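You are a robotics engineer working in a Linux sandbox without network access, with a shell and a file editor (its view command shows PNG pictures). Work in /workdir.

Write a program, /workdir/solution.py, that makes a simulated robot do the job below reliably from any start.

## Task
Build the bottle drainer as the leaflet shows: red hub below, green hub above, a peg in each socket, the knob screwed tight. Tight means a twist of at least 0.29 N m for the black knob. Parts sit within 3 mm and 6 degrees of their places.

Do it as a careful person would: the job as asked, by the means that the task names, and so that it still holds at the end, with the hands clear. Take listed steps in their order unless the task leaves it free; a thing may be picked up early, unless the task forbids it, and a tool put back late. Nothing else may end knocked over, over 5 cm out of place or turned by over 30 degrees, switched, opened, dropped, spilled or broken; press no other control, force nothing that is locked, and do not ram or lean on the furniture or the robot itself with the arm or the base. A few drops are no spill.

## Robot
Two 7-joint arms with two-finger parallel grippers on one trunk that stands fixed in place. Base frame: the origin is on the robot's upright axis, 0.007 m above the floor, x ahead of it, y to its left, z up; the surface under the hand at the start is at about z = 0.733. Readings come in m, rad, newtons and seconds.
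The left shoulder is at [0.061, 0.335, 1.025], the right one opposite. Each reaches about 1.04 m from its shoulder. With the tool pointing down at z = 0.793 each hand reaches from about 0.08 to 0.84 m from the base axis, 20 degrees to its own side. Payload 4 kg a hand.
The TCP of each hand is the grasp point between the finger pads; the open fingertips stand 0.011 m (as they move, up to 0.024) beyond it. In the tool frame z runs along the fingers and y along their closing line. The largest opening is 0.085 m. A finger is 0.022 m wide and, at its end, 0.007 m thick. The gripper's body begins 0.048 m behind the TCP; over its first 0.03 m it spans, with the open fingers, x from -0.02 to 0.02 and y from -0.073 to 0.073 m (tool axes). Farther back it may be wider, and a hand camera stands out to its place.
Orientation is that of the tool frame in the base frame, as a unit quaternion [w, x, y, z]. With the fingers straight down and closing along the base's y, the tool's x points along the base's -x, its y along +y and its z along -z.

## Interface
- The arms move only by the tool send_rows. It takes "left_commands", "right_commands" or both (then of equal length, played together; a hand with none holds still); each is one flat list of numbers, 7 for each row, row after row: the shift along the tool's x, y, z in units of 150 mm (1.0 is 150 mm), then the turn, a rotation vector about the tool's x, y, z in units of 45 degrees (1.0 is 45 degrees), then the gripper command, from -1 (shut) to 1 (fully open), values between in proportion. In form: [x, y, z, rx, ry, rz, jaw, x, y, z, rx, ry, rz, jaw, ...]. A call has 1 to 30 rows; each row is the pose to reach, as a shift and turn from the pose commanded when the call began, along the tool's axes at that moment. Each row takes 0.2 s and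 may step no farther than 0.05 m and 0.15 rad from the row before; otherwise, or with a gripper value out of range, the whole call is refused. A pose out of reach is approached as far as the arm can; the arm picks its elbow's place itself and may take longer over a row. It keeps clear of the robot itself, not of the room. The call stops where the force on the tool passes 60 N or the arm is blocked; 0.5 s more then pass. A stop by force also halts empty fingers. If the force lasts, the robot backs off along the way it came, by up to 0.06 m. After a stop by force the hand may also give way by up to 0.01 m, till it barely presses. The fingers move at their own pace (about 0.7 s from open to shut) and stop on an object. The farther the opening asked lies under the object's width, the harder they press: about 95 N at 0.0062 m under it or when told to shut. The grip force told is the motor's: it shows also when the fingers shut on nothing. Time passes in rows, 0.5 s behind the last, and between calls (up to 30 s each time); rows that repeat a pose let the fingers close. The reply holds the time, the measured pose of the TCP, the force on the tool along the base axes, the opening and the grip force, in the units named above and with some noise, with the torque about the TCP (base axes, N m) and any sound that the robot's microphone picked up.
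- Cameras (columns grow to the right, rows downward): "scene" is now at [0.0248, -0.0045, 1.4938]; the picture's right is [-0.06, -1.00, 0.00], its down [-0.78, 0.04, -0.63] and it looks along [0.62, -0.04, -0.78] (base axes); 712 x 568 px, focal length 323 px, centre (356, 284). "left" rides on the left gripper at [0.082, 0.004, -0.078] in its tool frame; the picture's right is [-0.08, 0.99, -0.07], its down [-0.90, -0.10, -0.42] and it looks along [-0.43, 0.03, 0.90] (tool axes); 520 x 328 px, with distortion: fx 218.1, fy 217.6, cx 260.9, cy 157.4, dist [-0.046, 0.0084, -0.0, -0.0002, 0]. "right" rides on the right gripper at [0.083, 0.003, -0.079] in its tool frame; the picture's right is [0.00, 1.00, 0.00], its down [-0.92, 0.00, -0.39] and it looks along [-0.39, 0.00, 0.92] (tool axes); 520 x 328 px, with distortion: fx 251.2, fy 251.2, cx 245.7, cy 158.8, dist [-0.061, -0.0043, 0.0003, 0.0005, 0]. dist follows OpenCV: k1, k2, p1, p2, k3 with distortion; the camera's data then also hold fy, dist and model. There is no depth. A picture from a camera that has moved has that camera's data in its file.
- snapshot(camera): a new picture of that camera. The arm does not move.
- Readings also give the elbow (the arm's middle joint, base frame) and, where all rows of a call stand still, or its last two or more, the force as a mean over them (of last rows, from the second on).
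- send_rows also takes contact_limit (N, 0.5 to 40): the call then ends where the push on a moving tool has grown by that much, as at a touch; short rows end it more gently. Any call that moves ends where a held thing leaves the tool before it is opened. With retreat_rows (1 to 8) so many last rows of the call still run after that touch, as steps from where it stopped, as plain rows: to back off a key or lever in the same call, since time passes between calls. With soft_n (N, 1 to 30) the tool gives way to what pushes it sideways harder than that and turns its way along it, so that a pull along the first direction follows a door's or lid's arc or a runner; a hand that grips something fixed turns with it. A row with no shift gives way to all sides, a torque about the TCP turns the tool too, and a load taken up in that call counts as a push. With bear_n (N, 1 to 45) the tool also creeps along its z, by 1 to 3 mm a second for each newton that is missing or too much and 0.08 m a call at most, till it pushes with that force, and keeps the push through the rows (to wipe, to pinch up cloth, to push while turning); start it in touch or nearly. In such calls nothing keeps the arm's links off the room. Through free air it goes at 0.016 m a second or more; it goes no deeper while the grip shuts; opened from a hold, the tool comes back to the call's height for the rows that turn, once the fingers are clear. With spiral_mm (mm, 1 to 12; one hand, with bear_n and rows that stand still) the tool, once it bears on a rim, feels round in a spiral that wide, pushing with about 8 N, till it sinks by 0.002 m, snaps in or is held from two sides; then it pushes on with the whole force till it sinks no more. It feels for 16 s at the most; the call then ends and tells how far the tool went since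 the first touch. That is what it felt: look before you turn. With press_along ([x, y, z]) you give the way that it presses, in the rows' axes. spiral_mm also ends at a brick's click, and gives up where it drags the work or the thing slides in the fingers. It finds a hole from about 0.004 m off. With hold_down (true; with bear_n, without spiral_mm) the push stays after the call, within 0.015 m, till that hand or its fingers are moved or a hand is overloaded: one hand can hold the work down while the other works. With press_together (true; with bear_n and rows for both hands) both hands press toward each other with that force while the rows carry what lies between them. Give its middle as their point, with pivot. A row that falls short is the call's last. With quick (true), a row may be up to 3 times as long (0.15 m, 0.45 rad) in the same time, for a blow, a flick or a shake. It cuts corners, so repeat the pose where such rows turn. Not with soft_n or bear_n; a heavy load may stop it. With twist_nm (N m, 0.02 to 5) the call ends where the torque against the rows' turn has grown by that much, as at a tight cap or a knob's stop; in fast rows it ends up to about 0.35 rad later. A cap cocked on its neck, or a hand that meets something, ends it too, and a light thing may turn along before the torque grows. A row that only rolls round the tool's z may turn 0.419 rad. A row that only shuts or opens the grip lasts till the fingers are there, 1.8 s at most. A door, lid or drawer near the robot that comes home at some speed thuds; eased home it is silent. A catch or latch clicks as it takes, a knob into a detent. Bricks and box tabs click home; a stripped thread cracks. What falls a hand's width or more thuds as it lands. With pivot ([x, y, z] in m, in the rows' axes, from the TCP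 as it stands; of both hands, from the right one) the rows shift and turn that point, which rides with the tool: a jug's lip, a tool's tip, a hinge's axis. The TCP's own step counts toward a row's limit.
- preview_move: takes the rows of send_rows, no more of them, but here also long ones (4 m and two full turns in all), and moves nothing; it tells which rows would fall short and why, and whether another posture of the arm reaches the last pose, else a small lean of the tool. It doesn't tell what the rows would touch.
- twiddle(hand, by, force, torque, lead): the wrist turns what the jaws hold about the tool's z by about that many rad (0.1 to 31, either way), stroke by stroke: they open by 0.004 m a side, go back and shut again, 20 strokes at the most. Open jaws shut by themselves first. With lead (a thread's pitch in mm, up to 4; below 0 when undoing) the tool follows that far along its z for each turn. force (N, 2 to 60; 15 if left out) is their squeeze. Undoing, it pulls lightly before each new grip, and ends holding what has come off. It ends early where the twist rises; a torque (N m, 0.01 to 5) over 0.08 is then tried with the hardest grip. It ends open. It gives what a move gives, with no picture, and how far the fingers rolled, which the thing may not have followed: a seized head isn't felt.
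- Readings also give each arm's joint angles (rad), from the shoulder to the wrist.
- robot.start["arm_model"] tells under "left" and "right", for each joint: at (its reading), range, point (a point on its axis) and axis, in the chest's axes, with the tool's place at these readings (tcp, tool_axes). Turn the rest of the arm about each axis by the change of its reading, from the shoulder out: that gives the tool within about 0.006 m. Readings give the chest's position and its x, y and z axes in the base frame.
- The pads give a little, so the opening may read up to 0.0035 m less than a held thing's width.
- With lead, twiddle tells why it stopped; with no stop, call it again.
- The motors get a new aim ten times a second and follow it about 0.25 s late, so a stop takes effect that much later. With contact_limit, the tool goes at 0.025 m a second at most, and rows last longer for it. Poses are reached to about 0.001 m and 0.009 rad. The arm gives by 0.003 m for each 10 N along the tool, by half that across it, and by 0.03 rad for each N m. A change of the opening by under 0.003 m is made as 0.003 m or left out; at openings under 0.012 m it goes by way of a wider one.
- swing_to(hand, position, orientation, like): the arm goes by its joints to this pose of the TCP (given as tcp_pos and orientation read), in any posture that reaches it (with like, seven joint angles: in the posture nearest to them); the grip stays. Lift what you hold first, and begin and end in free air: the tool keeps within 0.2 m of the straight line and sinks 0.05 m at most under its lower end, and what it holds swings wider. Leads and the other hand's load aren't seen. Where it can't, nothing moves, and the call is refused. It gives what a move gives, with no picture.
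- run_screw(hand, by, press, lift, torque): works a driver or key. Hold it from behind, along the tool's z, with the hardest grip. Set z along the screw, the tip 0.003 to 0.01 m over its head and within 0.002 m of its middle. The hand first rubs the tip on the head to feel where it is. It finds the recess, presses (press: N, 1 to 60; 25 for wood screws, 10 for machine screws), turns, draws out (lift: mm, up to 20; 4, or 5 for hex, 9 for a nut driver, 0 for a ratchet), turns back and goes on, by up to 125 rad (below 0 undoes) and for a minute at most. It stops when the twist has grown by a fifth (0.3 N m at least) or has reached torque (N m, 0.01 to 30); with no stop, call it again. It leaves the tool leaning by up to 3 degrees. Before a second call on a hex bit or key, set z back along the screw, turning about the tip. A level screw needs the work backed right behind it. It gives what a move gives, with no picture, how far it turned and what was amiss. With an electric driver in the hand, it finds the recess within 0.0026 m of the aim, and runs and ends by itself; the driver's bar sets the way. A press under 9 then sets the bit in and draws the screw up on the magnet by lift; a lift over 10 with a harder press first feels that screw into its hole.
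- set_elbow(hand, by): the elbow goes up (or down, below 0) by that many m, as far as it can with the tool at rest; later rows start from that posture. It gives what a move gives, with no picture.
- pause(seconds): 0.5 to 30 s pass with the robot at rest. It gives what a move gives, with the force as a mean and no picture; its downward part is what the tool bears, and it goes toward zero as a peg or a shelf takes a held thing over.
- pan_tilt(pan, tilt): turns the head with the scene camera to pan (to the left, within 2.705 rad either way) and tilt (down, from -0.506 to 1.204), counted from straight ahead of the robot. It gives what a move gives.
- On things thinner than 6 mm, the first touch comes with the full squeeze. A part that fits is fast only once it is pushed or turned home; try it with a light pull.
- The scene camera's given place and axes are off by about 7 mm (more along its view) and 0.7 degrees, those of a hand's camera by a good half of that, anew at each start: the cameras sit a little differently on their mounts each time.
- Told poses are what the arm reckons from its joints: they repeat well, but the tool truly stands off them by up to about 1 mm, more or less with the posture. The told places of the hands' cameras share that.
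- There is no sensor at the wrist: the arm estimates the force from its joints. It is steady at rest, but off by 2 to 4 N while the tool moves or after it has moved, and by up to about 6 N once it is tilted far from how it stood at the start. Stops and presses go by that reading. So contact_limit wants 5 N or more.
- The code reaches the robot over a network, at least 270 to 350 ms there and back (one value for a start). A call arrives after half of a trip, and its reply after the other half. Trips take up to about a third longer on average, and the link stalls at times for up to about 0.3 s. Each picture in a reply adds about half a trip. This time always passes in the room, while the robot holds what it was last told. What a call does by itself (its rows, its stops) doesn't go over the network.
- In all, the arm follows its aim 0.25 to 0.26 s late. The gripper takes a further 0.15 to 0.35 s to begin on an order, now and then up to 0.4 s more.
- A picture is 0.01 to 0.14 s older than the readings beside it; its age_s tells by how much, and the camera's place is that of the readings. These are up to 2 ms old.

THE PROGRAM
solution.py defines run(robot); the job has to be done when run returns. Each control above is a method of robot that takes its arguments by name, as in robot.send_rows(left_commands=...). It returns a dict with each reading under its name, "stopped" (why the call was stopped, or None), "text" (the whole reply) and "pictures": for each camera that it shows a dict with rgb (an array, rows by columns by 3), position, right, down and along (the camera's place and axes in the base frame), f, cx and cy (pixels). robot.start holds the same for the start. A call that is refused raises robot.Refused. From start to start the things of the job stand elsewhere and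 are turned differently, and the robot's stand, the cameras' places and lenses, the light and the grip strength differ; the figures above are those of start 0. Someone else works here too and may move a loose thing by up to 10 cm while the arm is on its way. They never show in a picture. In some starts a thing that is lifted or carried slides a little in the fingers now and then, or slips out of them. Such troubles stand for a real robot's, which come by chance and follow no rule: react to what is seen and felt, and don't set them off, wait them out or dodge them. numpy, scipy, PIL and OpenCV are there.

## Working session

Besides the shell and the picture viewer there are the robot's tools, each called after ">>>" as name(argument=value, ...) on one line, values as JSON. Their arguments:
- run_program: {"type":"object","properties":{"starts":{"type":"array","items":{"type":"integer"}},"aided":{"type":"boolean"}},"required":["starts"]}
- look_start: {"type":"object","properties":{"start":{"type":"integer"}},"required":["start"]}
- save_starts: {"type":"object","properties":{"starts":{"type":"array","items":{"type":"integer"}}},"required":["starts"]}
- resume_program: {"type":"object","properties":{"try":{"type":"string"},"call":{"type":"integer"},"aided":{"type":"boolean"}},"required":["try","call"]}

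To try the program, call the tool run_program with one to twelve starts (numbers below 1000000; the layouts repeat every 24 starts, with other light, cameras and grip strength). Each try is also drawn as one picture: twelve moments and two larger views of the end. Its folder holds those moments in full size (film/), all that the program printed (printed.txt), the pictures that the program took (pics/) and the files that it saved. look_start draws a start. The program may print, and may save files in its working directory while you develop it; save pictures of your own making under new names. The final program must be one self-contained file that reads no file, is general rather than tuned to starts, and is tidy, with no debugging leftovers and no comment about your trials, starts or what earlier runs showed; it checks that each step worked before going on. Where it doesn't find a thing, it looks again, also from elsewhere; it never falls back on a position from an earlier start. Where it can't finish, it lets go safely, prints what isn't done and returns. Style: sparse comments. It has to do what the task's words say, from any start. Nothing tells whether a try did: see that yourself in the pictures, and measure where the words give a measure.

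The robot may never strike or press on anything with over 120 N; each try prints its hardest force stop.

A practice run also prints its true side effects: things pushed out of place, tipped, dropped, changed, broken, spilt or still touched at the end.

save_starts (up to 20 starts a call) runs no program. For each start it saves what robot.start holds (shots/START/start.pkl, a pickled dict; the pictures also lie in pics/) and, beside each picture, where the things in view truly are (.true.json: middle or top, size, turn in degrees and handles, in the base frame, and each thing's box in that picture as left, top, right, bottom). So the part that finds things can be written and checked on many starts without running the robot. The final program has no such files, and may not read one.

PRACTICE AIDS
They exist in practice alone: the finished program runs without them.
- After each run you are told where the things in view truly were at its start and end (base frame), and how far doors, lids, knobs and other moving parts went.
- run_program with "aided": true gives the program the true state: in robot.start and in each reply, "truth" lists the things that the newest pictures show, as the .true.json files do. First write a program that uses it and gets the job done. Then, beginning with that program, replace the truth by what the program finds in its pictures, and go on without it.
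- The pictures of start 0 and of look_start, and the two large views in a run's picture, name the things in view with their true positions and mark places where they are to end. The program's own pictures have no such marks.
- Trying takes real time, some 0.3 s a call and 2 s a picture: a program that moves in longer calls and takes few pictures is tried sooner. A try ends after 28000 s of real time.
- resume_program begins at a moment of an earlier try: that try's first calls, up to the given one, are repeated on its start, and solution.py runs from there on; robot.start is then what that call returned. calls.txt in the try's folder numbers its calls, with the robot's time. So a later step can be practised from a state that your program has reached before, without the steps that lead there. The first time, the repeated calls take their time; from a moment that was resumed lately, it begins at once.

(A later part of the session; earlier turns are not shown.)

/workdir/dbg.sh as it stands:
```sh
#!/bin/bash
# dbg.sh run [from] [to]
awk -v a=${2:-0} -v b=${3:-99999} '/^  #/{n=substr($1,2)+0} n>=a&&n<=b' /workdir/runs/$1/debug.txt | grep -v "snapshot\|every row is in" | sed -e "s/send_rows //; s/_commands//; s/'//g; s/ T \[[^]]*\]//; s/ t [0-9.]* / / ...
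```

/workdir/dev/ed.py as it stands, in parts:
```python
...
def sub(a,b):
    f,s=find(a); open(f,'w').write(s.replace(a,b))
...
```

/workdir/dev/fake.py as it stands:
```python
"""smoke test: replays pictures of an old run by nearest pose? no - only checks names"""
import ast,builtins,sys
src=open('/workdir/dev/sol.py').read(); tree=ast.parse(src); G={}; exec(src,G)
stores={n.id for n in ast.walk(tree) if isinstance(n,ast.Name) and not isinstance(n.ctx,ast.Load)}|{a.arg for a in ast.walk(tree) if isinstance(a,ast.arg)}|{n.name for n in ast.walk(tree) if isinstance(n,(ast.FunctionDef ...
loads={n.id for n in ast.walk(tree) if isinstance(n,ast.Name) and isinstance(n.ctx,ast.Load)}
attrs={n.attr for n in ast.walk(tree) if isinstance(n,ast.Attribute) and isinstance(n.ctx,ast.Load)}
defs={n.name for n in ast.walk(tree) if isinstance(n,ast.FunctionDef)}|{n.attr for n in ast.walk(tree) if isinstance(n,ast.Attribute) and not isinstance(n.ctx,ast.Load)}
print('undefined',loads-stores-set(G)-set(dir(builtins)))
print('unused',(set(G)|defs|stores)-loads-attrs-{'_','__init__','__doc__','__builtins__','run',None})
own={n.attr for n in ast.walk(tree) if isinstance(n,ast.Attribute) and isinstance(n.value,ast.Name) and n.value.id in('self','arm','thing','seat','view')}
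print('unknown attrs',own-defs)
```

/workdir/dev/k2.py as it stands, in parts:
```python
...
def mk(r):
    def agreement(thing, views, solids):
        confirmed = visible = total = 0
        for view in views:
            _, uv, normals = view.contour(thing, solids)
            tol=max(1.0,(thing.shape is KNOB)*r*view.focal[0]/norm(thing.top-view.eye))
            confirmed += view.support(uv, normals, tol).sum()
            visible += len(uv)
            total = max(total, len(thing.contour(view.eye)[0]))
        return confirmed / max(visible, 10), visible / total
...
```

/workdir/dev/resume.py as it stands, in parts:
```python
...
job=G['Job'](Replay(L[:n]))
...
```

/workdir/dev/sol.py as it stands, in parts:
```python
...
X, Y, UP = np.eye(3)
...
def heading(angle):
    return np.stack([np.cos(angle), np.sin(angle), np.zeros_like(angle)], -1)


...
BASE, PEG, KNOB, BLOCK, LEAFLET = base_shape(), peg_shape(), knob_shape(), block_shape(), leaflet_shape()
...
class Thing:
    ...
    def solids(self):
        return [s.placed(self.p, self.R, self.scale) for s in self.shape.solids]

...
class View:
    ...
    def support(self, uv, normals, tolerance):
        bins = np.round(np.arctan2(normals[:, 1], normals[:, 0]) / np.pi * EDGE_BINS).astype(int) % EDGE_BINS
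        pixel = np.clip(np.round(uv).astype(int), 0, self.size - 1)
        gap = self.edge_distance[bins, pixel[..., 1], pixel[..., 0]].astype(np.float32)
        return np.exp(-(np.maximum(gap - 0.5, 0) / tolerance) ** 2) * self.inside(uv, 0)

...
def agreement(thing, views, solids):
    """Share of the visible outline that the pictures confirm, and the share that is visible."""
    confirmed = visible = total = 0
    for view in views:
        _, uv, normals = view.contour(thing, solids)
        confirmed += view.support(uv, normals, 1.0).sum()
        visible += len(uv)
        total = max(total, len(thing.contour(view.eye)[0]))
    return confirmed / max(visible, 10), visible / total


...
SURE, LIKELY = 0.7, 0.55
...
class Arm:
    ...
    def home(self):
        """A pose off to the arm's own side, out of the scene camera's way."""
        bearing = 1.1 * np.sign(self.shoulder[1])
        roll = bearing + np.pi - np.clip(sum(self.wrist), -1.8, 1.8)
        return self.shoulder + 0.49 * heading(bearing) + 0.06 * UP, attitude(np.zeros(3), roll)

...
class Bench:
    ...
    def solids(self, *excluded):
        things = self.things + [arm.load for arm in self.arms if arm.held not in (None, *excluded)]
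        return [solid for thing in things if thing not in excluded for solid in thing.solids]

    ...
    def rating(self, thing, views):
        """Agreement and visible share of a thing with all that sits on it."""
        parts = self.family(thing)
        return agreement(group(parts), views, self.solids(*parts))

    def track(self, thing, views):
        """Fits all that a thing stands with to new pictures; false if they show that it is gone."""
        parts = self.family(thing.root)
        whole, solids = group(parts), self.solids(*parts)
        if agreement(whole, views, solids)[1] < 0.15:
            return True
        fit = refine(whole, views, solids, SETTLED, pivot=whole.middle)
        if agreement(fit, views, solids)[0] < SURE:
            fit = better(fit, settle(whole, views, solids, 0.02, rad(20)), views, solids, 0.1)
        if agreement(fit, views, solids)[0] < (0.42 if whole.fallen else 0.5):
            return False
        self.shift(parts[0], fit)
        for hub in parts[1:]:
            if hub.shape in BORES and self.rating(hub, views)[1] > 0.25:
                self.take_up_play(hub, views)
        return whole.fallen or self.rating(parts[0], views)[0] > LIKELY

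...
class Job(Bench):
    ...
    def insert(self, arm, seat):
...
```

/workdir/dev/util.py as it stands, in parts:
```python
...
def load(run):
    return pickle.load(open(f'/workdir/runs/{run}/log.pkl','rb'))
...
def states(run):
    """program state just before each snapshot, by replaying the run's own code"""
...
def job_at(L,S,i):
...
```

```bash
cd /workdir && cp -r src src_v16 && cat dev/ed.py && python - <<'E'
import sys; sys.path.insert(0,'dev')
from ed import *
sub('''def agreement(thing, views, solids):''','''def agreement(thing, views, solids, tolerance=1.0):''')
sub('''view.support(uv, normals, 1.0).sum()''','''view.support(uv, normals, tolerance).sum()''')
sub('''        if agreement(fit, views, solids)[0] < (0.42 if whole.fallen else 0.5):
            return False
''','''        blurred = whole.shape is KNOB  # its rounded rim may shine
        score, _ = agreement(fit, views[-1:], solids, 2.0) if blurred else agreement(fit, views, solids)
        if score < (0.42 if blurred or whole.fallen else 0.5):
            return False
''')
sub('''        return whole.fallen or self.rating(parts[0], views)[0] > LIKELY''','''        return blurred or whole.fallen or self.rating(parts[0], views)[0] > LIKELY''')
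sub('''        bearing = 1.1 * np.sign(self.shoulder[1])
        roll = bearing + np.pi - np.clip(sum(self.wrist), -1.8, 1.8)
        return self.shoulder + 0.49 * heading(bearing) + 0.06 * UP''','''        azimuth = 1.1 * np.sign(self.shoulder[1])
        roll = azimuth + np.pi - np.clip(sum(self.wrist), -1.8, 1.8)
        return self.shoulder + 0.49 * heading(azimuth) + 0.06 * UP''')
E
./build.sh && cd dev && cat > k3.py <<'E'
from util import *
for run,sets in [('028_start207',[[367],[380],[422]]),('027_start182',[[376],[376,379]]),('024_start143',[[335],[348,351]]),('025_start158',[[338],[338,341]]),('025_start154',[[359,362]])]:
    L,S=states(run)
    for ii in sets:
        V=[job_at(L,S,i)[1] for i in ii]; job,v=job_at(L,S,ii[-1])
        k=[t for t in job.things if t.name=='knob'][0]
        ok=job.track(k,V)
        print(run,ii,ok,agreement(k,V[-1:],job.solids(k),2.0))
E
python k3.py; cat ../build.sh; cat resume.py
```

```text
import glob
def find(a):
    fs=[f for f in glob.glob('/workdir/src/*.py')+['/workdir/dev/debug.py'] if a in open(f).read()]
    fs=[f for f in fs if 'src' in f] or fs
    assert len(fs)==1,(a,fs); s=open(fs[0]).read(); assert s.count(a)==1,(a,s.count(a)); return fs[0],s
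def sub(a,b):
    f,s=find(a); open(f,'w').write(s.replace(a,b))
def between(a,b,new):
    f,s=find(a); i=s.index(a); j=s.index(b,i+1) if b else len(s); open(f,'w').write(s[:i]+new+s[j:])
028_start207 [367] True (np.float32(0.64233005), 1.0)
028_start207 [380] True (np.float32(0.57926375), 1.0)
028_start207 [422] True (np.float32(0.6094145), 1.0)
027_start182 [376] True (np.float32(0.89666927), 1.0)
027_start182 [376, 379] False (np.float32(0.104444414), 1.0)
024_start143 [335] True (np.float32(0.7045401), 1.0)
024_start143 [348, 351] True (np.float32(0.68704146), 1.0)
025_start158 [338] True (np.float32(0.77323437), 1.0)
025_start158 [338, 341] True (np.float32(0.8955233), 1.0)
025_start154 [359, 362] True (np.float32(0.7767211), 1.0)
#!/bin/bash
cd /workdir
cat src/*.py > dev/sol.py
if [ "$1" = dbg ]; then cat dev/sol.py dev/debug.py > solution.py; [ -n "$2" ] && echo "DROP = $2" >> solution.py; elif [ "$1" = final ]; then cp dev/sol.py solution.py; fi
python dev/fake.py | grep -v "set()\|{'BLEND'}"; true
"""resume.py run call [extra code] : solution.py that goes on from the state of that run before that call"""
from util import *
import base64,os
run,n=sys.argv[1],int(sys.argv[2]); L=load(run); G={'print':lambda *a:None}; exec(open(f'/workdir/runs/{run}/solution.py').read(),G); G['_SPY']=type('S',(),{'truth':None})
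job=G['Job'](Replay(L[:n]))
try: job.build()
except Replay.End as e: print('state at',e)
T=job.things; d=lambda t:t and (t.name,t.p,t.R,t.scale,t.seat and (T.index(t.seat.host),t.seat.host.seats.index(t.seat)),t.fitted)
S=dict(things=[d(t) for t in T],lost=[T.index(t) for t in job.lost],places=job.places,table=job.table,clutter=[(c.a,c.b,c.radius) for c in job.clutter],
  cams={k:c.__dict__ for k,c in job.link.cameras.items()},arms=[(a.aim,a.opening,d(a.held)) for a in job.arms],readings={k:v for k,v in job.link.readings.items() if k not in('pictures','truth')})
os.system('/workdir/build.sh dbg')
open('/workdir/solution.py','a').write('''
import base64
_S=_pickle.loads(base64.b64decode(%r))
def _li(s,robot):
    s.robot,s.readings,s.cameras=robot,_S['readings'],{}
    for k,v in _S['cams'].items(): s.cameras[k]=Camera.__new__(Camera); s.cameras[k].__dict__.update(v)
Link.__init__=_li
def _restore(r,b,job,robot):
    SH={'base':BASE,'peg':PEG,'knob':KNOB,'block':BLOCK,'leaflet':LEAFLET,'red hub':RED_HUB,'green hub':GREEN_HUB}; mk=lambda d:d and Thing(d[0],SH[d[0]],*d[1:4])
    T=job.things=[mk(d) for d in _S['things']]
    for t,d in zip(T,_S['things']): t.seat=d[4] and T[d[4][0]].seats[d[4][1]]; t.fitted=d[5]
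    job.base=T[0]; job.lost=[T[i] for i in _S['lost']]; job.places=_S['places']; job.table=_S['table']; job.clutter=[Cylinder(*c) for c in _S['clutter']]
    for a,(aim,o,h) in zip(job.arms,_S['arms']): a.aim,a.opening,a.held=aim,o,mk(h)
_hook(Job,'__init__',_restore)
def _stop_after(n):
    c=[0]
    def f(*a):
        c[0]+=1
        if c[0]>=n: raise RuntimeError('enough')
    _hook(Job,'confirm',f)
%s
'''%(base64.b64encode(pickle.dumps(S)).decode(),' '.join(sys.argv[3:])))
```

```bash
cd /workdir && grep -n "blurred" src/*.py | cut -c1-140; ./build.sh dbg; awk 'length>120' src/*.py
```

```text
src/70_bench.py:177:        blurred = whole.shape is KNOB  # its rounded rim may shine
src/70_bench.py:178:        score, _ = agreement(fit, views[-1:], solids, 2.0) if blurred else agreement(fit, views, solids)
src/70_bench.py:179:        if score < (0.42 if blurred or whole.fallen else 0.5):
src/70_bench.py:185:        return blurred or whole.fallen or self.rating(parts[0], views)[0] > LIKELY
```

>>> run_program(starts=[207,170,171,172,173,174], aided=true)

```text
start 207: the program ran to its end; ended at 1286 s after 687 calls; force stops 0; side effects: none; picture: runs/029_start207/film.png
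truly, at the start (base frame, m): drainer base middle [0.625, 0.043, 0.845], turned -111.0 degrees; white peg middle [0.576, 0.303, 0.81], turned 115.0 degrees; white peg middle [0.626, 0.303, 0.81], turned 165.0 degrees; white peg middle [0.676, 0.302, 0.81], turned -177.0 degrees; white peg middle [0.575, 0.255, 0.81], turned 132.0 degrees; white peg middle [0.625, 0.254, 0.81], turned 53.0 degrees; white peg middle [0.675, 0.254, 0.81], turned -34.0 degrees; red hub middle [0.419, 0.095, 0.782], turned 160.0 degrees; white peg middle [0.619, -0.176, 0.81], turned -1.0 degrees; white peg middle [0.643, -0.219, 0.81], turned -104.0 degrees; white peg middle [0.667, -0.263, 0.81], turned 98.0 degrees; white peg middle [0.577, -0.199, 0.81], turned 109.0 degrees; white peg middle [0.601, -0.243, 0.81], turned -137.0 degrees; white peg middle [0.625, -0.287, 0.81], turned -117.0 degrees; green hub middle [0.43, -0.328, 0.782], turned -127.0 degrees; black knob middle [0.61, -0.365, 0.757], turned 66.0 degrees
truly, at the end (base frame, m): drainer base middle [0.625, 0.043, 0.845], turned -111.0 degrees; white peg middle [0.695, 0.054, 0.832], turned 125.0 degrees; white peg middle [0.555, 0.031, 0.832], turned 125.0 degrees; white peg middle [0.691, 0.018, 0.917], turned 174.0 degrees; white peg middle [0.669, -0.012, 0.832], turned 87.0 degrees; white peg middle [0.65, 0.109, 0.832], turned 54.0 degrees; white peg middle [0.58, 0.098, 0.832], turned -66.0 degrees; red hub middle [0.625, 0.043, 0.812], turned 129.0 degrees; white peg middle [0.599, -0.023, 0.832], turned -13.0 degrees; white peg middle [0.57, -0.002, 0.917], turned -77.0 degrees; white peg middle [0.559, 0.068, 0.917], turned 144.0 degrees; white peg middle [0.68, 0.087, 0.917], turned 121.0 degrees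; white peg middle [0.613, 0.113, 0.917], turned -39.0 degrees; white peg middle [0.636, -0.027, 0.917], turned -66.0 degrees; green hub middle [0.625, 0.043, 0.897], turned 9.0 degrees; black knob middle [0.625, 0.043, 0.957], turned 132.0 degrees
truly, parts that move: green mailer right front ear turns from 90 (shut) to 0 (open) degrees: -0 at the start, -0 to -0 on the way, -0 at the end
The drainer is built and the knob is tight.
BALKED knob base [0. 0.] h 3.2 | BALKED knob base [0.0017 0.    ] h 2.3 | BALKED knob base [ 0.     -0.0017] h 3.3 | BALKED knob base [0.     0.0017] h 3.2 | BALKED knob base [-0.0017  0.    ] h 2.8 | BALKED knob base [ 0.0017 -0.0017] h 2.5 | BALKED knob base [0.0017 0.0017] h 3.4 | BALKED knob base [-0.0017 -0.0017] h 3.0 | BALKED knob base [-0.0017  0.0017] h 2.9 | BALKED knob base [0.0034 0.    ] h 3.5 | BALKED knob base [ 0.     -0.0034] h 3.2 | BALKED knob base [0.     0.0034] h 3.0 | BALKED knob base [-0.0034  0.    ] h 2.5 | BALKED knob base [ 0.0034 -0.0017] h 3.1 | BALKED knob base [0.0034 0.0017] h 3.0 | BALKED knob base [ 0.0017 -0.0034] h 3.0 | BALKED knob base [0.0017 0.0034] h 3.1 | BALKED knob base [-0.0017 -0.0034] h 2.6 | BALKED knob base [-0.0017  0.0034] h 2.7 | BALKED knob base [-0.0034 -0.0017] h 2.6 | BALKED knob base [-0.0034  0.0017] h 2.5 | SNAG the knob doesn't
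calls 688 real 1563 cpu 86

start 170: the program ran to its end; ended at 3806 s after 1301 calls; force stops 0; side effects: none; picture: runs/029_start170/film.png
truly, at the start (base frame, m): drainer base middle [0.587, -0.029, 0.83], turned 71.0 degrees; white peg middle [0.551, 0.216, 0.797], turned 86.0 degrees; white peg middle [0.598, 0.219, 0.797], turned 110.0 degrees; white peg middle [0.645, 0.222, 0.797], turned 163.0 degrees; white peg middle [0.554, 0.171, 0.797], turned -139.0 degrees; white peg middle [0.601, 0.174, 0.797], turned -144.0 degrees; white peg middle [0.648, 0.177, 0.797], turned 113.0 degrees; red hub middle [0.368, -0.067, 0.771], turned 15.0 degrees; white peg middle [0.523, -0.202, 0.797], turned -154.0 degrees; white peg middle [0.569, -0.208, 0.797], turned 167.0 degrees; white peg middle [0.616, -0.213, 0.797], turned -6.0 degrees; white peg middle [0.517, -0.247, 0.797], turned 72.0 degrees; white peg middle [0.564, -0.252, 0.797], turned 40.0 degrees; white peg middle [0.611, -0.258, 0.797], turned -147.0 degrees; green hub middle [0.396, 0.241, 0.771], turned 79.0 degrees; black knob middle [0.545, -0.328, 0.747], turned 55.0 degrees
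truly, at the end (base frame, m): drainer base middle [0.586, -0.029, 0.83], turned 71.0 degrees; white peg middle [0.521, -0.037, 0.818], turned 61.0 degrees; white peg middle [0.612, 0.032, 0.818], turned 149.0 degrees; white peg middle [0.627, -0.082, 0.818], turned -151.0 degrees; white peg middle [0.647, -0.056, 0.898], turned -140.0 degrees; white peg middle [0.64, 0.01, 0.898], turned 100.0 degrees; red hub middle [0.586, -0.029, 0.799], turned 7.0 degrees; white peg middle [0.579, 0.037, 0.898], turned -148.0 degrees; white peg middle [0.533, -0.068, 0.898], turned 174.0 degrees; white peg middle [0.561, -0.09, 0.818], turned 3.0 degrees; white peg middle [0.526, -0.002, 0.898], turned 92.0 degrees; white peg middle [0.594, -0.095, 0.898], turned 54.0 degrees; white peg middle [0.546, 0.024, 0.818], turned -134.0 degrees; green hub middle [0.586, -0.029, 0.879], turned 66.0 degrees; black knob middle [0.586, -0.029, 0.935], turned -36.0 degrees; green mailer right front ear middle [0.428, 0.758, 0.733], turned to -0.0 degrees (shut 90.0, open 0.0)
truly, parts that move: green mailer right inner wall turns from 90 (shut) to 0 (open) degrees: 0 at the start, 0 to 0 on the way, 0 at the end; green mailer right front ear turns from 90 (shut) to 0 (open) degrees: -0 at the start, -0 to -0 on the way, -0 at the end
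Giving up: the base isn't to be found.
Not in place: peg.
BALKED knob base [0. 0.] h 1.7 | BALKED knob base [0.0017 0.    ] h 1.7 | BALKED knob base [ 0.     -0.0017] h 3.4 | BALKED knob base [0.     0.0017] h 3.3 | BALKED knob base [-0.0017  0.    ] h 3.2 | SNAG the base isn't where it should be | SNAG the base isn't to be found | SNAG the base isn't where it should be | SNAG the base isn't where it should be | SNAG the base isn't where it should be | SNAG the peg isn't to be found | SNAG the base isn't where it should be | SNAG the base isn't to be found | SNAG the base isn't to be found | SNAG the base isn't to be found | SNAG the base isn't to be found | SNAG the base isn't to be found
calls 1302 real 3897 cpu 1327

start 171: the program ran to its end; ended at 1089 s after 565 calls; force stops 0; side effects: none; picture: runs/029_start171/film.png
truly, at the start (base frame, m): drainer base middle [0.659, -0.1, 0.846], turned -99.0 degrees; white peg middle [0.663, 0.197, 0.812], turned -135.0 degrees; white peg middle [0.704, 0.172, 0.812], turned -42.0 degrees; white peg middle [0.746, 0.147, 0.812], turned -121.0 degrees; white peg middle [0.639, 0.157, 0.812], turned -96.0 degrees; white peg middle [0.681, 0.132, 0.812], turned 13.0 degrees; white peg middle [0.722, 0.107, 0.812], turned 26.0 degrees; red hub middle [0.502, -0.329, 0.785], turned 25.0 degrees; white peg middle [0.646, -0.311, 0.812], turned 114.0 degrees; white peg middle [0.694, -0.314, 0.812], turned -171.0 degrees; white peg middle [0.742, -0.316, 0.812], turned 42.0 degrees; white peg middle [0.643, -0.357, 0.812], turned -159.0 degrees; white peg middle [0.691, -0.36, 0.812], turned 48.0 degrees; white peg middle [0.739, -0.363, 0.812], turned 93.0 degrees; green hub middle [0.491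, 0.03, 0.785], turned -71.0 degrees; black knob middle [0.477, -0.453, 0.761], turned -102.0 degrees
truly, at the end (base frame, m): drainer base middle [0.659, -0.1, 0.846], turned -99.0 degrees; white peg middle [0.723, -0.077, 0.834], turned -84.0 degrees; white peg middle [0.595, -0.123, 0.834], turned -99.0 degrees; white peg middle [0.705, -0.05, 0.915], turned -90.0 degrees; white peg middle [0.711, -0.144, 0.833], turned -104.0 degrees; white peg middle [0.671, -0.033, 0.834], turned 28.0 degrees; white peg middle [0.725, -0.115, 0.916], turned 48.0 degrees; red hub middle [0.659, -0.1, 0.814], turned 80.0 degrees; white peg middle [0.607, -0.056, 0.833], turned 155.0 degrees; white peg middle [0.638, -0.035, 0.915], turned -136.0 degrees; white peg middle [0.613, -0.15, 0.916], turned 21.0 degrees; white peg middle [0.647, -0.167, 0.833], turned -164.0 degrees; white peg middle [0.679, -0.165, 0.915], turned 92.0 degrees; green hub middle [0.659, -0.1, 0.896], turned -103.0 degrees; black knob middle [0.659, -0.1, 0.954], turned -123.0 degrees
The drainer is built and the knob is tight.
BALKED knob base [0. 0.] h 3.0
calls 566 real 1309 cpu 85

start 172: the program ran to its end; ended at 1080 s after 539 calls; force stops 0; side effects: none; picture: runs/029_start172/film.png
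truly, at the start (base frame, m): drainer base middle [0.544, 0.008, 0.849], turned 63.0 degrees; white peg middle [0.445, 0.251, 0.814], turned -127.0 degrees; white peg middle [0.495, 0.249, 0.814], turned 17.0 degrees; white peg middle [0.545, 0.248, 0.814], turned -149.0 degrees; white peg middle [0.443, 0.203, 0.814], turned 15.0 degrees; white peg middle [0.493, 0.201, 0.814], turned 174.0 degrees; white peg middle [0.543, 0.2, 0.814], turned 75.0 degrees; red hub middle [0.328, 0.085, 0.786], turned -22.0 degrees; white peg middle [0.559, -0.171, 0.814], turned 50.0 degrees; white peg middle [0.608, -0.165, 0.814], turned 144.0 degrees; white peg middle [0.658, -0.159, 0.814], turned -47.0 degrees; white peg middle [0.565, -0.219, 0.814], turned 68.0 degrees; white peg middle [0.614, -0.213, 0.814], turned 89.0 degrees; white peg middle [0.664, -0.207, 0.814], turned -75.0 degrees; green hub middle [0.419, -0.199, 0.786], turned -107.0 degrees; black knob middle [0.623, -0.371, 0.76], turned 175.0 degrees
truly, at the end (base frame, m): drainer base middle [0.544, 0.009, 0.849], turned 64.0 degrees; white peg middle [0.616, 0.013, 0.836], turned -95.0 degrees; white peg middle [0.604, 0.047, 0.921], turned 34.0 degrees; white peg middle [0.474, 0.004, 0.836], turned 168.0 degrees; white peg middle [0.576, 0.072, 0.836], turned 0.0 degrees; white peg middle [0.485, -0.03, 0.921], turned 149.0 degrees; white peg middle [0.541, 0.08, 0.921], turned 78.0 degrees; red hub middle [0.545, 0.008, 0.816], turned -56.0 degrees; white peg middle [0.513, -0.055, 0.836], turned -52.0 degrees; white peg middle [0.506, 0.067, 0.836], turned -172.0 degrees; white peg middle [0.548, -0.062, 0.921], turned -23.0 degrees; white peg middle [0.584, -0.051, 0.836], turned -172.0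 degrees; white peg middle [0.608, -0.023, 0.921], turned 89.0 degrees; white peg middle [0.482, 0.041, 0.921], turned -42.0 degrees; green hub middle [0.545, 0.009, 0.901], turned -117.0 degrees; black knob middle [0.544, 0.009, 0.961], turned -129.0 degrees
The drainer is built and the knob is tight.

calls 540 real 1291 cpu 62

start 173: the program ran to its end; ended at 1085 s after 554 calls; force stops 0; side effects: none; picture: runs/029_start173/film.png
truly, at the start (base frame, m): drainer base middle [0.417, 0.183, 0.834], turned 94.0 degrees; white peg middle [0.586, 0.407, 0.8], turned 101.0 degrees; white peg middle [0.632, 0.424, 0.8], turned 68.0 degrees; white peg middle [0.678, 0.442, 0.8], turned -154.0 degrees; white peg middle [0.603, 0.363, 0.8], turned 169.0 degrees; white peg middle [0.649, 0.381, 0.8], turned -56.0 degrees; white peg middle [0.694, 0.398, 0.8], turned 156.0 degrees; red hub middle [0.404, 0.462, 0.772], turned -75.0 degrees; white peg middle [0.569, -0.003, 0.8], turned -22.0 degrees; white peg middle [0.618, -0.001, 0.8], turned -91.0 degrees; white peg middle [0.667, 0.001, 0.8], turned -36.0 degrees; white peg middle [0.571, -0.05, 0.8], turned -102.0 degrees; white peg middle [0.62, -0.048, 0.8], turned -55.0 degrees; white peg middle [0.669, -0.046, 0.8], turned 131.0 degrees; green hub middle [0.597, -0.166, 0.772], turned 41.0 degrees; black knob middle [0.455, -0.155, 0.747], turned -150.0 degrees
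truly, at the end (base frame, m): drainer base middle [0.417, 0.183, 0.834], turned 96.0 degrees; white peg middle [0.409, 0.251, 0.821], turned 111.0 degrees; white peg middle [0.472, 0.223, 0.821], turned 100.0 degrees; white peg middle [0.361, 0.142, 0.821], turned 134.0 degrees; white peg middle [0.376, 0.238, 0.904], turned -96.0 degrees; white peg middle [0.389, 0.12, 0.904], turned -98.0 degrees; white peg middle [0.48, 0.155, 0.821], turned 141.0 degrees; red hub middle [0.417, 0.183, 0.801], turned -144.0 degrees; white peg middle [0.424, 0.114, 0.821], turned -20.0 degrees; white peg middle [0.348, 0.175, 0.904], turned -131.0 degrees; white peg middle [0.444, 0.246, 0.904], turned -32.0 degrees; white peg middle [0.354, 0.211, 0.821], turned -88.0 degrees; white peg middle [0.485, 0.191, 0.904], turned -62.0 degrees; white peg middle [0.458, 0.127, 0.904], turned 142.0 degrees; green hub middle [0.417, 0.183, 0.884], turned 96.0 degrees; black knob middle [0.417, 0.183, 0.943], turned -119.0 degrees
truly, parts that move: green mailer right inner wall turns from 90 (shut) to 0 (open) degrees: 0 at the start, 0 to 0 on the way, 0 at the end; green mailer right wall top turns from 90 (shut) to 0 (open) degrees: 0 at the start, 0 to 0 on the way, 0 at the end; green mailer right front ear turns from 90 (shut) to 0 (open) degrees: -0 at the start, -0 to -0 on the way, -0 at the end
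The drainer is built and the knob is tight.
SNAG the green hub has slid in the fingers
calls 555 real 1260 cpu 65

start 174: the program ran to its end; ended at 1034 s after 512 calls; force stops 0; side effects: none; picture: runs/029_start174/film.png
truly, at the start (base frame, m): drainer base middle [0.541, -0.138, 0.844], turned -90.0 degrees; white peg middle [0.645, 0.033, 0.81], turned 100.0 degrees; white peg middle [0.694, 0.028, 0.81], turned 178.0 degrees; white peg middle [0.743, 0.023, 0.81], turned -166.0 degrees; white peg middle [0.64, -0.014, 0.81], turned 85.0 degrees; white peg middle [0.689, -0.019, 0.81], turned -130.0 degrees; white peg middle [0.738, -0.024, 0.81], turned -159.0 degrees; red hub middle [0.448, -0.371, 0.782], turned -43.0 degrees; white peg middle [0.585, -0.356, 0.81], turned 55.0 degrees; white peg middle [0.633, -0.368, 0.81], turned 102.0 degrees; white peg middle [0.68, -0.381, 0.81], turned -134.0 degrees; white peg middle [0.573, -0.402, 0.81], turned -27.0 degrees; white peg middle [0.621, -0.414, 0.81], turned 78.0 degrees; white peg middle [0.669, -0.426, 0.81], turned -174.0 degrees; green hub middle [0.456, 0.036, 0.782], turned -125.0 degrees; black knob middle [0.374, -0.469, 0.757], turned 90.0 degrees
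truly, at the end (base frame, m): drainer base middle [0.541, -0.138, 0.844], turned -89.0 degrees; white peg middle [0.601, -0.103, 0.831], turned 167.0 degrees; white peg middle [0.574, -0.077, 0.915], turned 159.0 degrees; white peg middle [0.576, -0.197, 0.915], turned 163.0 degrees; white peg middle [0.541, -0.068, 0.831], turned 105.0 degrees; white peg middle [0.507, -0.198, 0.915], turned -104.0 degrees; white peg middle [0.505, -0.078, 0.915], turned -151.0 degrees; red hub middle [0.541, -0.137, 0.812], turned -151.0 degrees; white peg middle [0.48, -0.171, 0.831], turned 128.0 degrees; white peg middle [0.481, -0.102, 0.831], turned 68.0 degrees; white peg middle [0.61, -0.136, 0.915], turned -63.0 degrees; white peg middle [0.6, -0.173, 0.831], turned -46.0 degrees; white peg middle [0.54, -0.206, 0.832], turned 96.0 degrees; white peg middle [0.471, -0.139, 0.915], turned 166.0 degrees; green hub middle [0.54, -0.137, 0.895], turned -149.0 degrees; black knob middle [0.541, -0.138, 0.954], turned -88.0 degrees
The drainer is built and the knob is tight.

calls 513 real 1230 cpu 61
```

```bash
cd /workdir && n=$(grep -n "GRASP knob" runs/029_start207/debug.txt | head -1 | cut -d: -f1); tail -n +$n runs/029_start207/debug.txt | grep -v "^  #" | grep -v "BALKED\|TURNED" | cut -c1-150 | head -14; echo; n=$(grep -n "GRASP knob" runs/029_start170/debug.txt | head -1 | cut -d: -f1); tail -n +$((n-12)) runs/029_start170/debug.txt | grep -v "^  #[0-9]* \(send\|prev\)" | cut -c1-140 | head -90
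```

```text
GRASP knob right
TRACK knob True ag 0.80 vis 1.00 d [-1.2 -0.9  0. ] r [ 0. -0. -0.] | knob err [-1.6 -1.5 -2.3] tilt 0.0/0 dyaw 1.6
TRACK knob True ag 0.75 vis 2.00 d [-0.4 -0.3  0. ] r [ 0.  -0.  -0.1] | knob err [-2.1 -1.8 -2.2] tilt 0.0/0 dyaw 1.5
HOLD  phi 20 ag 0.57 vis 1.00 d [0. 0. 0.] r [0. 0. 0.] | knob err [-1.2 -1.7 -1.5] tilt 0.1/0 dyaw 0.4
TRACK base True ag 0.66 vis 0.86 d [ 0.1 -1.   0.1] r [ 0.  -0.  -0.4] | base err [-0.5  0.1 -0.8] tilt 0.0/0 dyaw 2.0
SNAG the knob doesn't go onto the stud
INSERTED knob table  h 0.1
GRASP knob left
TRACK knob True ag 0.73 vis 1.00 d [-0.6  0.8 -0. ] r [ 0.  -0.  -0.1] | knob err [-0.1 -0.1 -1.7] tilt 0.0/0 dyaw 0.0
TRACK knob True ag 0.66 vis 1.95 d [-0.2  0.5  0.1] r [ 0.   0.  -0.2] | knob err [-0.2  0.4 -1.5] tilt 0.0/0 dyaw -0.2
HOLD  phi -10 ag 0.68 vis 1.00 d [0. 0. 0.] r [0. 0. 0.] | knob err [-0.4  1.6 -1.3] tilt 0.1/0 dyaw -0.2
TRACK base True ag 0.76 vis 0.77 d [0.  0.4 0.3] r [-0.   0.   0.2] | base err [-0.5  0.5 -0.5] tilt 0.0/0 dyaw 2.1
INSERTED knob base [0. 0.] h 1.1
STUD d [ 0.1 -0.  -0.8] r [0. 0. 0.] h 1.1 base err [-0.5  1.  -0.5] tilt 0.0/0 dyaw 2.1

INSERTED peg green hub [0. 0.] h -1.5
  #329 snapshot {'camera': 'right'} 
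TRACK base True ag 0.74 vis 0.93 d [ 0.2 -1.  -0.2] r [-0.  -0.  -0.5] | peg err [-0.1  1.6  0.2] tilt 42.6/43
CONFIRM ag 0.79 vis 0.79 h 0.1 | peg err [-0.2  1.8  0.2] tilt 42.7/43
  #330 snapshot {'camera': 'scene'} 
GRASP knob right
  #334 snapshot {'camera': 'right'} 
TRACK knob True ag 0.72 vis 1.00 d [-1.7  0.2 -0. ] r [0.  0.  0.1] | knob err [ 0.5 -0.3 -2.2] tilt 0.0/0 dyaw 2.6
  #337 snapshot {'camera': 'right'} 
TRACK knob True ag 0.74 vis 1.96 d [-0.9 -0.1  0.2] r [-0.   0.  -0.5] | knob err [-0.4 -0.3 -2.1] tilt 0.0/0 dyaw 2.2
  #340 snapshot {'camera': 'right'} 
HOLD  phi 0 ag 0.60 vis 0.88 d [0. 0. 0.] r [0. 0. 0.] | knob err [ 0.1 -0.6 -1.7] tilt 0.1/0 dyaw 2.2
  #343 snapshot {'camera': 'right'} 
TRACK base True ag 0.73 vis 0.81 d [ 0.3 -1.2  0.3] r [ 0.  0. -0.] | base err [ 0.5  0.7 -0.6] tilt 0.0/0 dyaw -0.9
BALKED knob base [0. 0.] h 1.7
BALKED knob base [0.0017 0.    ] h 1.7
BALKED knob base [ 0.     -0.0017] h 3.4
BALKED knob base [0.     0.0017] h 3.3
BALKED knob base [-0.0017  0.    ] h 3.2
INSERTED knob base [ 0.0017 -0.0017] h 1.1
STUD d [-0.   0.  -1.8] r [0. 0. 0.] h 1.1 base err [ 0.4 -0.9 -0.6] tilt 0.0/0 dyaw -0.9
TURNED 3.78 False h -0.1
  #378 snapshot {'camera': 'right'} 
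TRACK base False ag 0.36 vis 0.81 d [0. 0. 0.] r [0. 0. 0.] | base err [ 1.4 -0.9 -0.6] tilt 0.0/0 dyaw -0.9
TURNED 3.78 False h -2.6
  #387 snapshot {'camera': 'right'} 
TRACK base True ag 0.76 vis 0.78 d [0.  0.8 0.1] r [0.  0.  0.9] | base err [ 1.4 -0.2 -0.6] tilt 0.0/0 dyaw 0.0
TURNED 3.78 False h -2.3
  #396 snapshot {'camera': 'right'} 
TRACK base True ag 0.75 vis 0.73 d [-0.  -0.1 -0.1] r [ 0.  0. -0.] | base err [ 0.4 -0.3 -0.6] tilt 0.0/0 dyaw 0.0
TURNED 3.78 False h -3.6
  #405 snapshot {'camera': 'right'} 
TRACK base True ag 0.76 vis 0.76 d [-0.2  0.3  0.2] r [0. 0. 0.] | base err [ 0.2  0.1 -0.5] tilt 0.0/0 dyaw 0.0
TURNED 3.78 False h -4.4
  #414 snapshot {'camera': 'right'} 
TRACK base True ag 0.73 vis 0.76 d [ 0.3 -0.   0. ] r [ 0.  0. -0.] | base err [ 0.5  0.  -0.4] tilt 0.0/0 dyaw 0.0
TURNED 3.78 False h -5.6
  #423 snapshot {'camera': 'right'} 
TRACK base True ag 0.71 vis 0.76 d [-0.2  0.   0.2] r [ 0.  0. -0.] | base err [ 0.4  0.  -0.3] tilt 0.0/0 dyaw -0.0
TURNED 3.78 False h -5.9
  #432 snapshot {'camera': 'right'} 
TRACK base True ag 0.74 vis 0.79 d [-0.   0.3  0.3] r [ 0.  0. -0.] | base err [0.3 0.3 0.1] tilt 0.0/0 dyaw -0.0
TURNED 1.62 False h -17.2
  #441 snapshot {'camera': 'right'} 
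TRACK base False ag 0.24 vis 0.78 d [0. 0. 0.] r [0. 0. 0.] | base err [0.3 0.3 0.1] tilt 0.0/0 dyaw -0.0
TURNED 1.62 False h -8.0
  #450 snapshot {'camera': 'right'} 
TRACK base True ag 0.75 vis 0.77 d [-0.5  0.7 -0.3] r [-0.   0.  -6.8] | base err [-0.2  1.  -0.3] tilt 0.0/0 dyaw -6.8
TURNED 1.62 False h -7.5
  #459 snapshot {'camera': 'right'} 
TRACK base True ag 0.73 vis 0.80 d [-0.1 -0.1  0.1] r [-0.  0.  0.] | base err [-0.2  0.8 -0.2] tilt 0.0/0 dyaw -6.8
TURNED 1.62 False h -8.0
  #468 snapshot {'camera': 'right'} 
TRACK base True ag 0.74 vis 0.80 d [ 0.  -0.  -0.2] r [-0.  0. -0.] | base err [-0.2  0.8 -0.4] tilt 0.0/0 dyaw -6.8
TURNED 1.62 False h -9.4
  #477 snapshot {'camera': 'right'} 
TRACK base True ag 0.73 vis 0.77 d [-0.2 -0.3  0.1] r [ 0.  0. -0.] | base err [-0.4  0.5 -0.3] tilt 0.0/0 dyaw -6.8
TURNED 1.62 False h -9.4
  #486 snapshot {'camera': 'right'} 
TRACK base True ag 0.73 vis 0.77 d [-0.   0.1 -0.1] r [0. 0. 0.] | base err [-0.4  0.6 -0.4] tilt 0.0/0 dyaw -6.8
TURNED 1.62 False h -10.4
  #495 snapshot {'camera': 'right'} 
TRACK base True ag 0.74 vis 0.76 d [ 0.1 -0.2  0.1] r [ 0.  0. -0.] | base err [-0.3  0.4 -0.2] tilt 0.0/0 dyaw -6.8
TURNED 1.62 False h -11.4
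  #504 snapshot {'camera': 'right'} 
TRACK base True ag 0.72 vis 0.76 d [-0.5  0.2 -0.1] r [-0.  0.  0.] | base err [-0.8  0.6 -0.3] tilt 0.0/0 dyaw -6.8
TURNED 1.62 False h -9.8
  #513 snapshot {'camera': 'right'} 
TRACK base True ag 0.74 vis 0.76 d [0.4 0.2 0.1] r [ 0.  0. -0.] | base err [-0.4  0.8 -0.2] tilt 0.0/0 dyaw -6.8
TURNED 1.62 False h -10.4
  #522 snapshot {'camera': 'right'} 
TRACK base True ag 0.72 vis 0.76 d [ 0. -0. -0.] r [ 0.  0. -0.] | base err [-0.4  0.7 -0.2] tilt 0.0/0 dyaw -6.8
TURNED 1.62 False h -9.0
  #531 snapshot {'camera': 'right'} 
TRACK base True ag 0.74 vis 0.76 d [0.3 0.  0.1] r [-0.  0.  0.] | base err [-0.2  0.7 -0.2] tilt 0.0/0 dyaw -6.8
TURNED 1.62 False h -8.7
  #540 snapshot {'camera': 'right'} 
TRACK base True ag 0.73 vis 0.75 d [-0.4 -0.   0. ] r [ 0.  0. -0.] | base err [-0.6  0.7 -0.1] tilt 0.0/0 dyaw -6.8
TURNED 0.38 True h -9.4
  #548 snapshot {'camera': 'right'} 
TRACK base True ag 0.73 vis 0.76 d [-0.1 -0.5 -0.3] r [ 0.  -0.  -0.1] | base err [-0.7  0.2 -0.4] tilt 0.0/0 dyaw -7.0
TURNED 0.64 True h -16.9
  #556 snapshot {'camera': 'right'} 
TRACK base True ag 0.74 vis 0.76 d [ 0.   0.1 -0.1] r [ 0.  -0.   0.1] | base err [ 0.4  0.3 -0.5] tilt 0.0/0 dyaw -6.9
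TURNED 0.08 True h -8.0
  #567 snapshot {'camera': 'right'} 
  #570 snapshot {'camera': 'right'} 
  #575 snapshot {'camera': 'left'} 
TRACK base False ag 0.54 vis 2.90 d [-0.4  0.5  0.5] r [ 0.  -0.   0.4] | base err [-0.   0.8  0. ] tilt 0.0/0 dyaw -6.4
SNAG the base isn't where it should be
```

```bash
cd /workdir/dev && cat > k4.py <<'E'
from util import *
L=load(sys.argv[1]); last=None
for i,(n,kw,r) in enumerate(L):
    if n=='snapshot' and r.get('truth'):
        d={x['name']:x['yaw'] for x in r['truth'] if x['name'] in('drainer base','red hub','green hub')}
        if len(d)==3 and d!=last and i>100: print(i,list(d.values())); last=d
E
python k4.py 029_start170 | tail -25; cd ..; W=190 ./dbg.sh 029_start170 432 450; n=$(grep -n "#575 " runs/029_start170/debug.txt | head -1 | cut -d: -f1); tail -n +$n runs/029_start170/debug.txt | grep -v "^  #" | cut -c1-120 | awk 'NR<14 || /LOCATED|SNAG|TRACK|CONFIRM|GRASP/' | head -50
```

```text
101 [71.0, 11.0, 79.0]
143 [71.0, 10.0, 79.0]
162 [71.0, 9.0, 79.0]
202 [71.0, 9.0, 71.0]
269 [71.0, 9.0, 70.0]
309 [71.0, 10.0, 69.0]
329 [71.0, 9.0, 68.0]
378 [71.0, 10.0, 73.0]
441 [71.0, 7.0, 66.0]
TRACK base True ag 0.74 vis 0.79 d [-0.   0.3  0.3] r [ 0.  0. -0.] | base err [0.3 0.3 0.1] tilt 0.0/0 dyaw -0.0
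  #433 {right: 1} p [0.5878,-0.0293,0.9578] F [-0.2,0.4,-0.9] w 0.0605 0.0 
  #434 {right: 30} p [0.5869,-0.0289,0.9619] F [1.5,-0.1,1.6] w 0.0605 0.1 
  #435 {right: 1} p [0.5873,-0.0288,0.9554] F [1.0,2.8,1.0] w 0.0605 0.0 
  #436 {right: 1} p [0.587,-0.0288,0.954] F [0.4,2.5,1.9] w 0.0605 0.0 
  #437 {right: 1} p [0.5869,-0.0293,0.954] F [1.5,-0.8,-1.1] w 0.0391 29.6 
  #438 {right: 30,twist_nm: 0.48,bear_n: 32,press_along: [0.17,-0.14,0.98]} p [0.5867,-0.0283,0.9424] F [6.2,0.0,34.6] w 0.0389 28.8 
  #439 {right: 7,bear_n: 6,press_along: [-0.16,-0.17,0.97]} p [0.5868,-0.0282,0.9424] F [1.7,-1.9,6.4] w 0.0389 29.2 
TURNED 1.62 False h -17.2
  #440 {right: 1} p [0.5868,-0.0282,0.9424] F [1.0,1.2,1.6] w 0.06 0.0 
TRACK base False ag 0.24 vis 0.78 d [0. 0. 0.] r [0. 0. 0.] | base err [0.3 0.3 0.1] tilt 0.0/0 dyaw -0.0
  #442 {right: 1} p [0.5848,-0.0276,0.9582] F [2.9,0.5,-0.3] w 0.06 0.1 
  #443 {right: 13} p [0.5879,-0.0286,0.9618] F [0.2,-1.5,-0.6] w 0.06 0.2 
  #444 {right: 1} p [0.5863,-0.0288,0.954] F [2.9,2.5,0.2] w 0.06 0.0 
  #445 {right: 1} p [0.5872,-0.0289,0.9543] F [3.5,1.8,-0.3] w 0.06 0.2 
  #446 {right: 1} p [0.5871,-0.0293,0.9544] F [2.6,-0.4,-0.1] w 0.0389 30.0 
  #447 {right: 30,twist_nm: 0.48,bear_n: 24.0,press_along: [0.16,-0.14,0.98]} p [0.5863,-0.0292,0.9516] F [-0.4,-2.9,24.0] w 0.0389 29.5 
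  #448 {right: 7,bear_n: 6,press_along: [-0.16,-0.16,0.97]} p [0.5864,-0.0292,0.9516] F [-1.4,-2.6,6.9] w 0.0389 29.8 
TURNED 1.62 False h -8.0
  #449 {right: 1} p [0.5864,-0.0291,0.9516] F [0.8,1.1,0.7] w 0.06 0.0 
TRACK base True ag 0.75 vis 0.77 d [-0.5  0.7 -0.3] r [-0.   0.  -6.8] | base err [-0.2  1.  -0.3] tilt 0.0/0 dyaw -6.8
TRACK base False ag 0.54 vis 2.90 d [-0.4  0.5  0.5] r [ 0.  -0.   0.4] | base err [-0.   0.8  0. ] tilt 0.0/0 dyaw -6.4
SNAG the base isn't where it should be
SEARCH base 0.00 None
FIND base 1 0.00 None
SEARCH base 0.00 None
FIND base 2 0.00 None
SEARCH base 0.00 None
FIND base 3 0.00 None
SEARCH base 0.00 None
FIND base 4 0.00 None
SEARCH base 0.00 None
FIND base 4 0.00 None
SEARCH base 0.00 None
SNAG the base isn't to be found
LOCATED None False base err [ 2.4  0.6 -1.9] tilt 0.0/0 dyaw -6.6
TRACK base False ag 0.52 vis 2.89 d [ 0.  -0.2 -0.2] r [-0.  -0.   0.1] | base err [ 2.4  0.4 -2.1] tilt 0.0/0 dyaw -6.5
SNAG the base isn't where it should be
LOCATED None False base err [ 2.3  0.4 -2. ] tilt 0.0/0 dyaw -6.5
TRACK base False ag 0.54 vis 2.89 d [-0.   0.1 -0. ] r [-0.  0.  0.] | base err [ 2.2  0.5 -2.1] tilt 0.0/0 dyaw -6.5
SNAG the base isn't where it should be
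LOCATED None False base err [ 2.1  0.5 -1.9] tilt 0.0/0 dyaw -6.5
TRACK base False ag 0.53 vis 2.89 d [ 0.1 -0.4 -0.3] r [-0.  0. -0.] | base err [ 2.1  0.1 -2.2] tilt 0.0/0 dyaw -6.5
SNAG the base isn't where it should be
LOCATED None False base err [ 1.8  0.5 -1.7] tilt 0.0/0 dyaw -6.6
TRACK base True ag 0.60 vis 2.88 d [-0.8  0.4  0.9] r [-0.  -0.   0.2] | base err [ 1.   0.9 -0.8] tilt 0.0/0 dyaw -6.4
TRACK base True ag 0.60 vis 2.88 d [-0.3 -0.2  0.6] r [-0.  -0.  -0.1] | peg err [0.6 1.5 0.3] tilt 42.6/43
CONFIRM ag 0.63 vis 1.75 h -0.0 | peg err [0.3 2.4 0.2] tilt 42.4/43
TRACK base True ag 0.60 vis 2.88 d [-0.1 -0.1  0.3] r [ 0.  -0.  -0.1] | peg err [0.3 1.2 0.8] tilt 42.4/43
CONFIRM ag 0.60 vis 1.42 h 0.6 | peg err [0.1 1.1 0.9] tilt 42.5/43
TRACK base True ag 0.60 vis 2.88 d [ 0.  -0.   0.1] r [ 0. -0.  0.] | peg err [0.6 1.4 0.4] tilt 43.1/43
CONFIRM ag 0.69 vis 1.46 h -0.2 | peg err [ 1.7  0.5 -0.2] tilt 43.2/43
TRACK base True ag 0.60 vis 2.89 d [-0. -0.  0.] r [ 0. -0.  0.] | peg err [0.5 0.5 0.7] tilt 42.9/43
CONFIRM ag 0.80 vis 1.52 h 1.4 | peg err [0.3 0.4 1.6] tilt 42.6/43
TRACK base True ag 0.61 vis 2.89 d [ 0. -0. -0.] r [ 0. -0.  0.] | peg err [0.8 0.3 0.8] tilt 42.6/43
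CONFIRM ag 0.68 vis 1.41 h -1.4 | peg err [ 1.7 -0.5 -0.7] tilt 42.7/43
TRACK base True ag 0.61 vis 2.90 d [ 0. -0.  0.] r [ 0. -0. -0.] | peg err [0.9 0.4 0.8] tilt 42.3/42
CONFIRM ag 0.79 vis 1.55 h 1.6 | peg err [ 0.4 -0.2  2.2] tilt 42.0/42
TRACK base True ag 0.61 vis 2.90 d [ 0.  0. -0.] r [ 0. -0. -0.] | peg err [-0.8  0.7  1.1] tilt 42.5/43
SNAG the peg isn't where it should be
TRACK base True ag 0.61 vis 5.20 d [ 0.2  0.1 -0.5] r [-0. -0.  0.] | base err [ 1.   0.7 -0.2] tilt 0.0/0 dyaw -6.5
SNAG the peg isn't to be found
LOCATED green hub True peg err [-0.3  0.4  1.6] tilt 42.3/43
TRACK base True ag 0.57 vis 2.87 d [-0.4  0.6 -0.3] r [ 0. -0. -0.] | base err [ 0.6  1.3 -0.6] tilt 0.0/0 dyaw -6.6
TRACK base True ag 0.58 vis 2.87 d [ 0.1  0.  -0. ] r [ 0. -0. -0.] | peg err [-0.1  3.1 -0.2] tilt 42.4/43
CONFIRM ag 0.56 vis 1.80 h 0.1 | peg err [ 0.6  3.4 -0.7] tilt 43.1/43
TRACK base True ag 0.57 vis 2.88 d [0. 0. 0.] r [ 0. -0.  0.] | peg err [-0.3  2.   0.2] tilt 42.5/43
CONFIRM ag 0.61 vis 1.30 h 1.3 | peg err [0.2 1.5 0.7] tilt 42.6/43
TRACK base True ag 0.58 vis 2.88 d [ 0. -0.  0.] r [ 0. -0. -0.] | peg err [ 1.4  1.3 -1. ] tilt 43.2/43
CONFIRM ag 0.64 vis 1.68 h -0.5 | peg err [ 1.8  1.3 -1.6] tilt 43.7/43
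TRACK base True ag 0.58 vis 2.88 d [ 0. -0.  0.] r [ 0. -0. -0.] | peg err [-0.1  1.2  0.8] tilt 42.6/43
```

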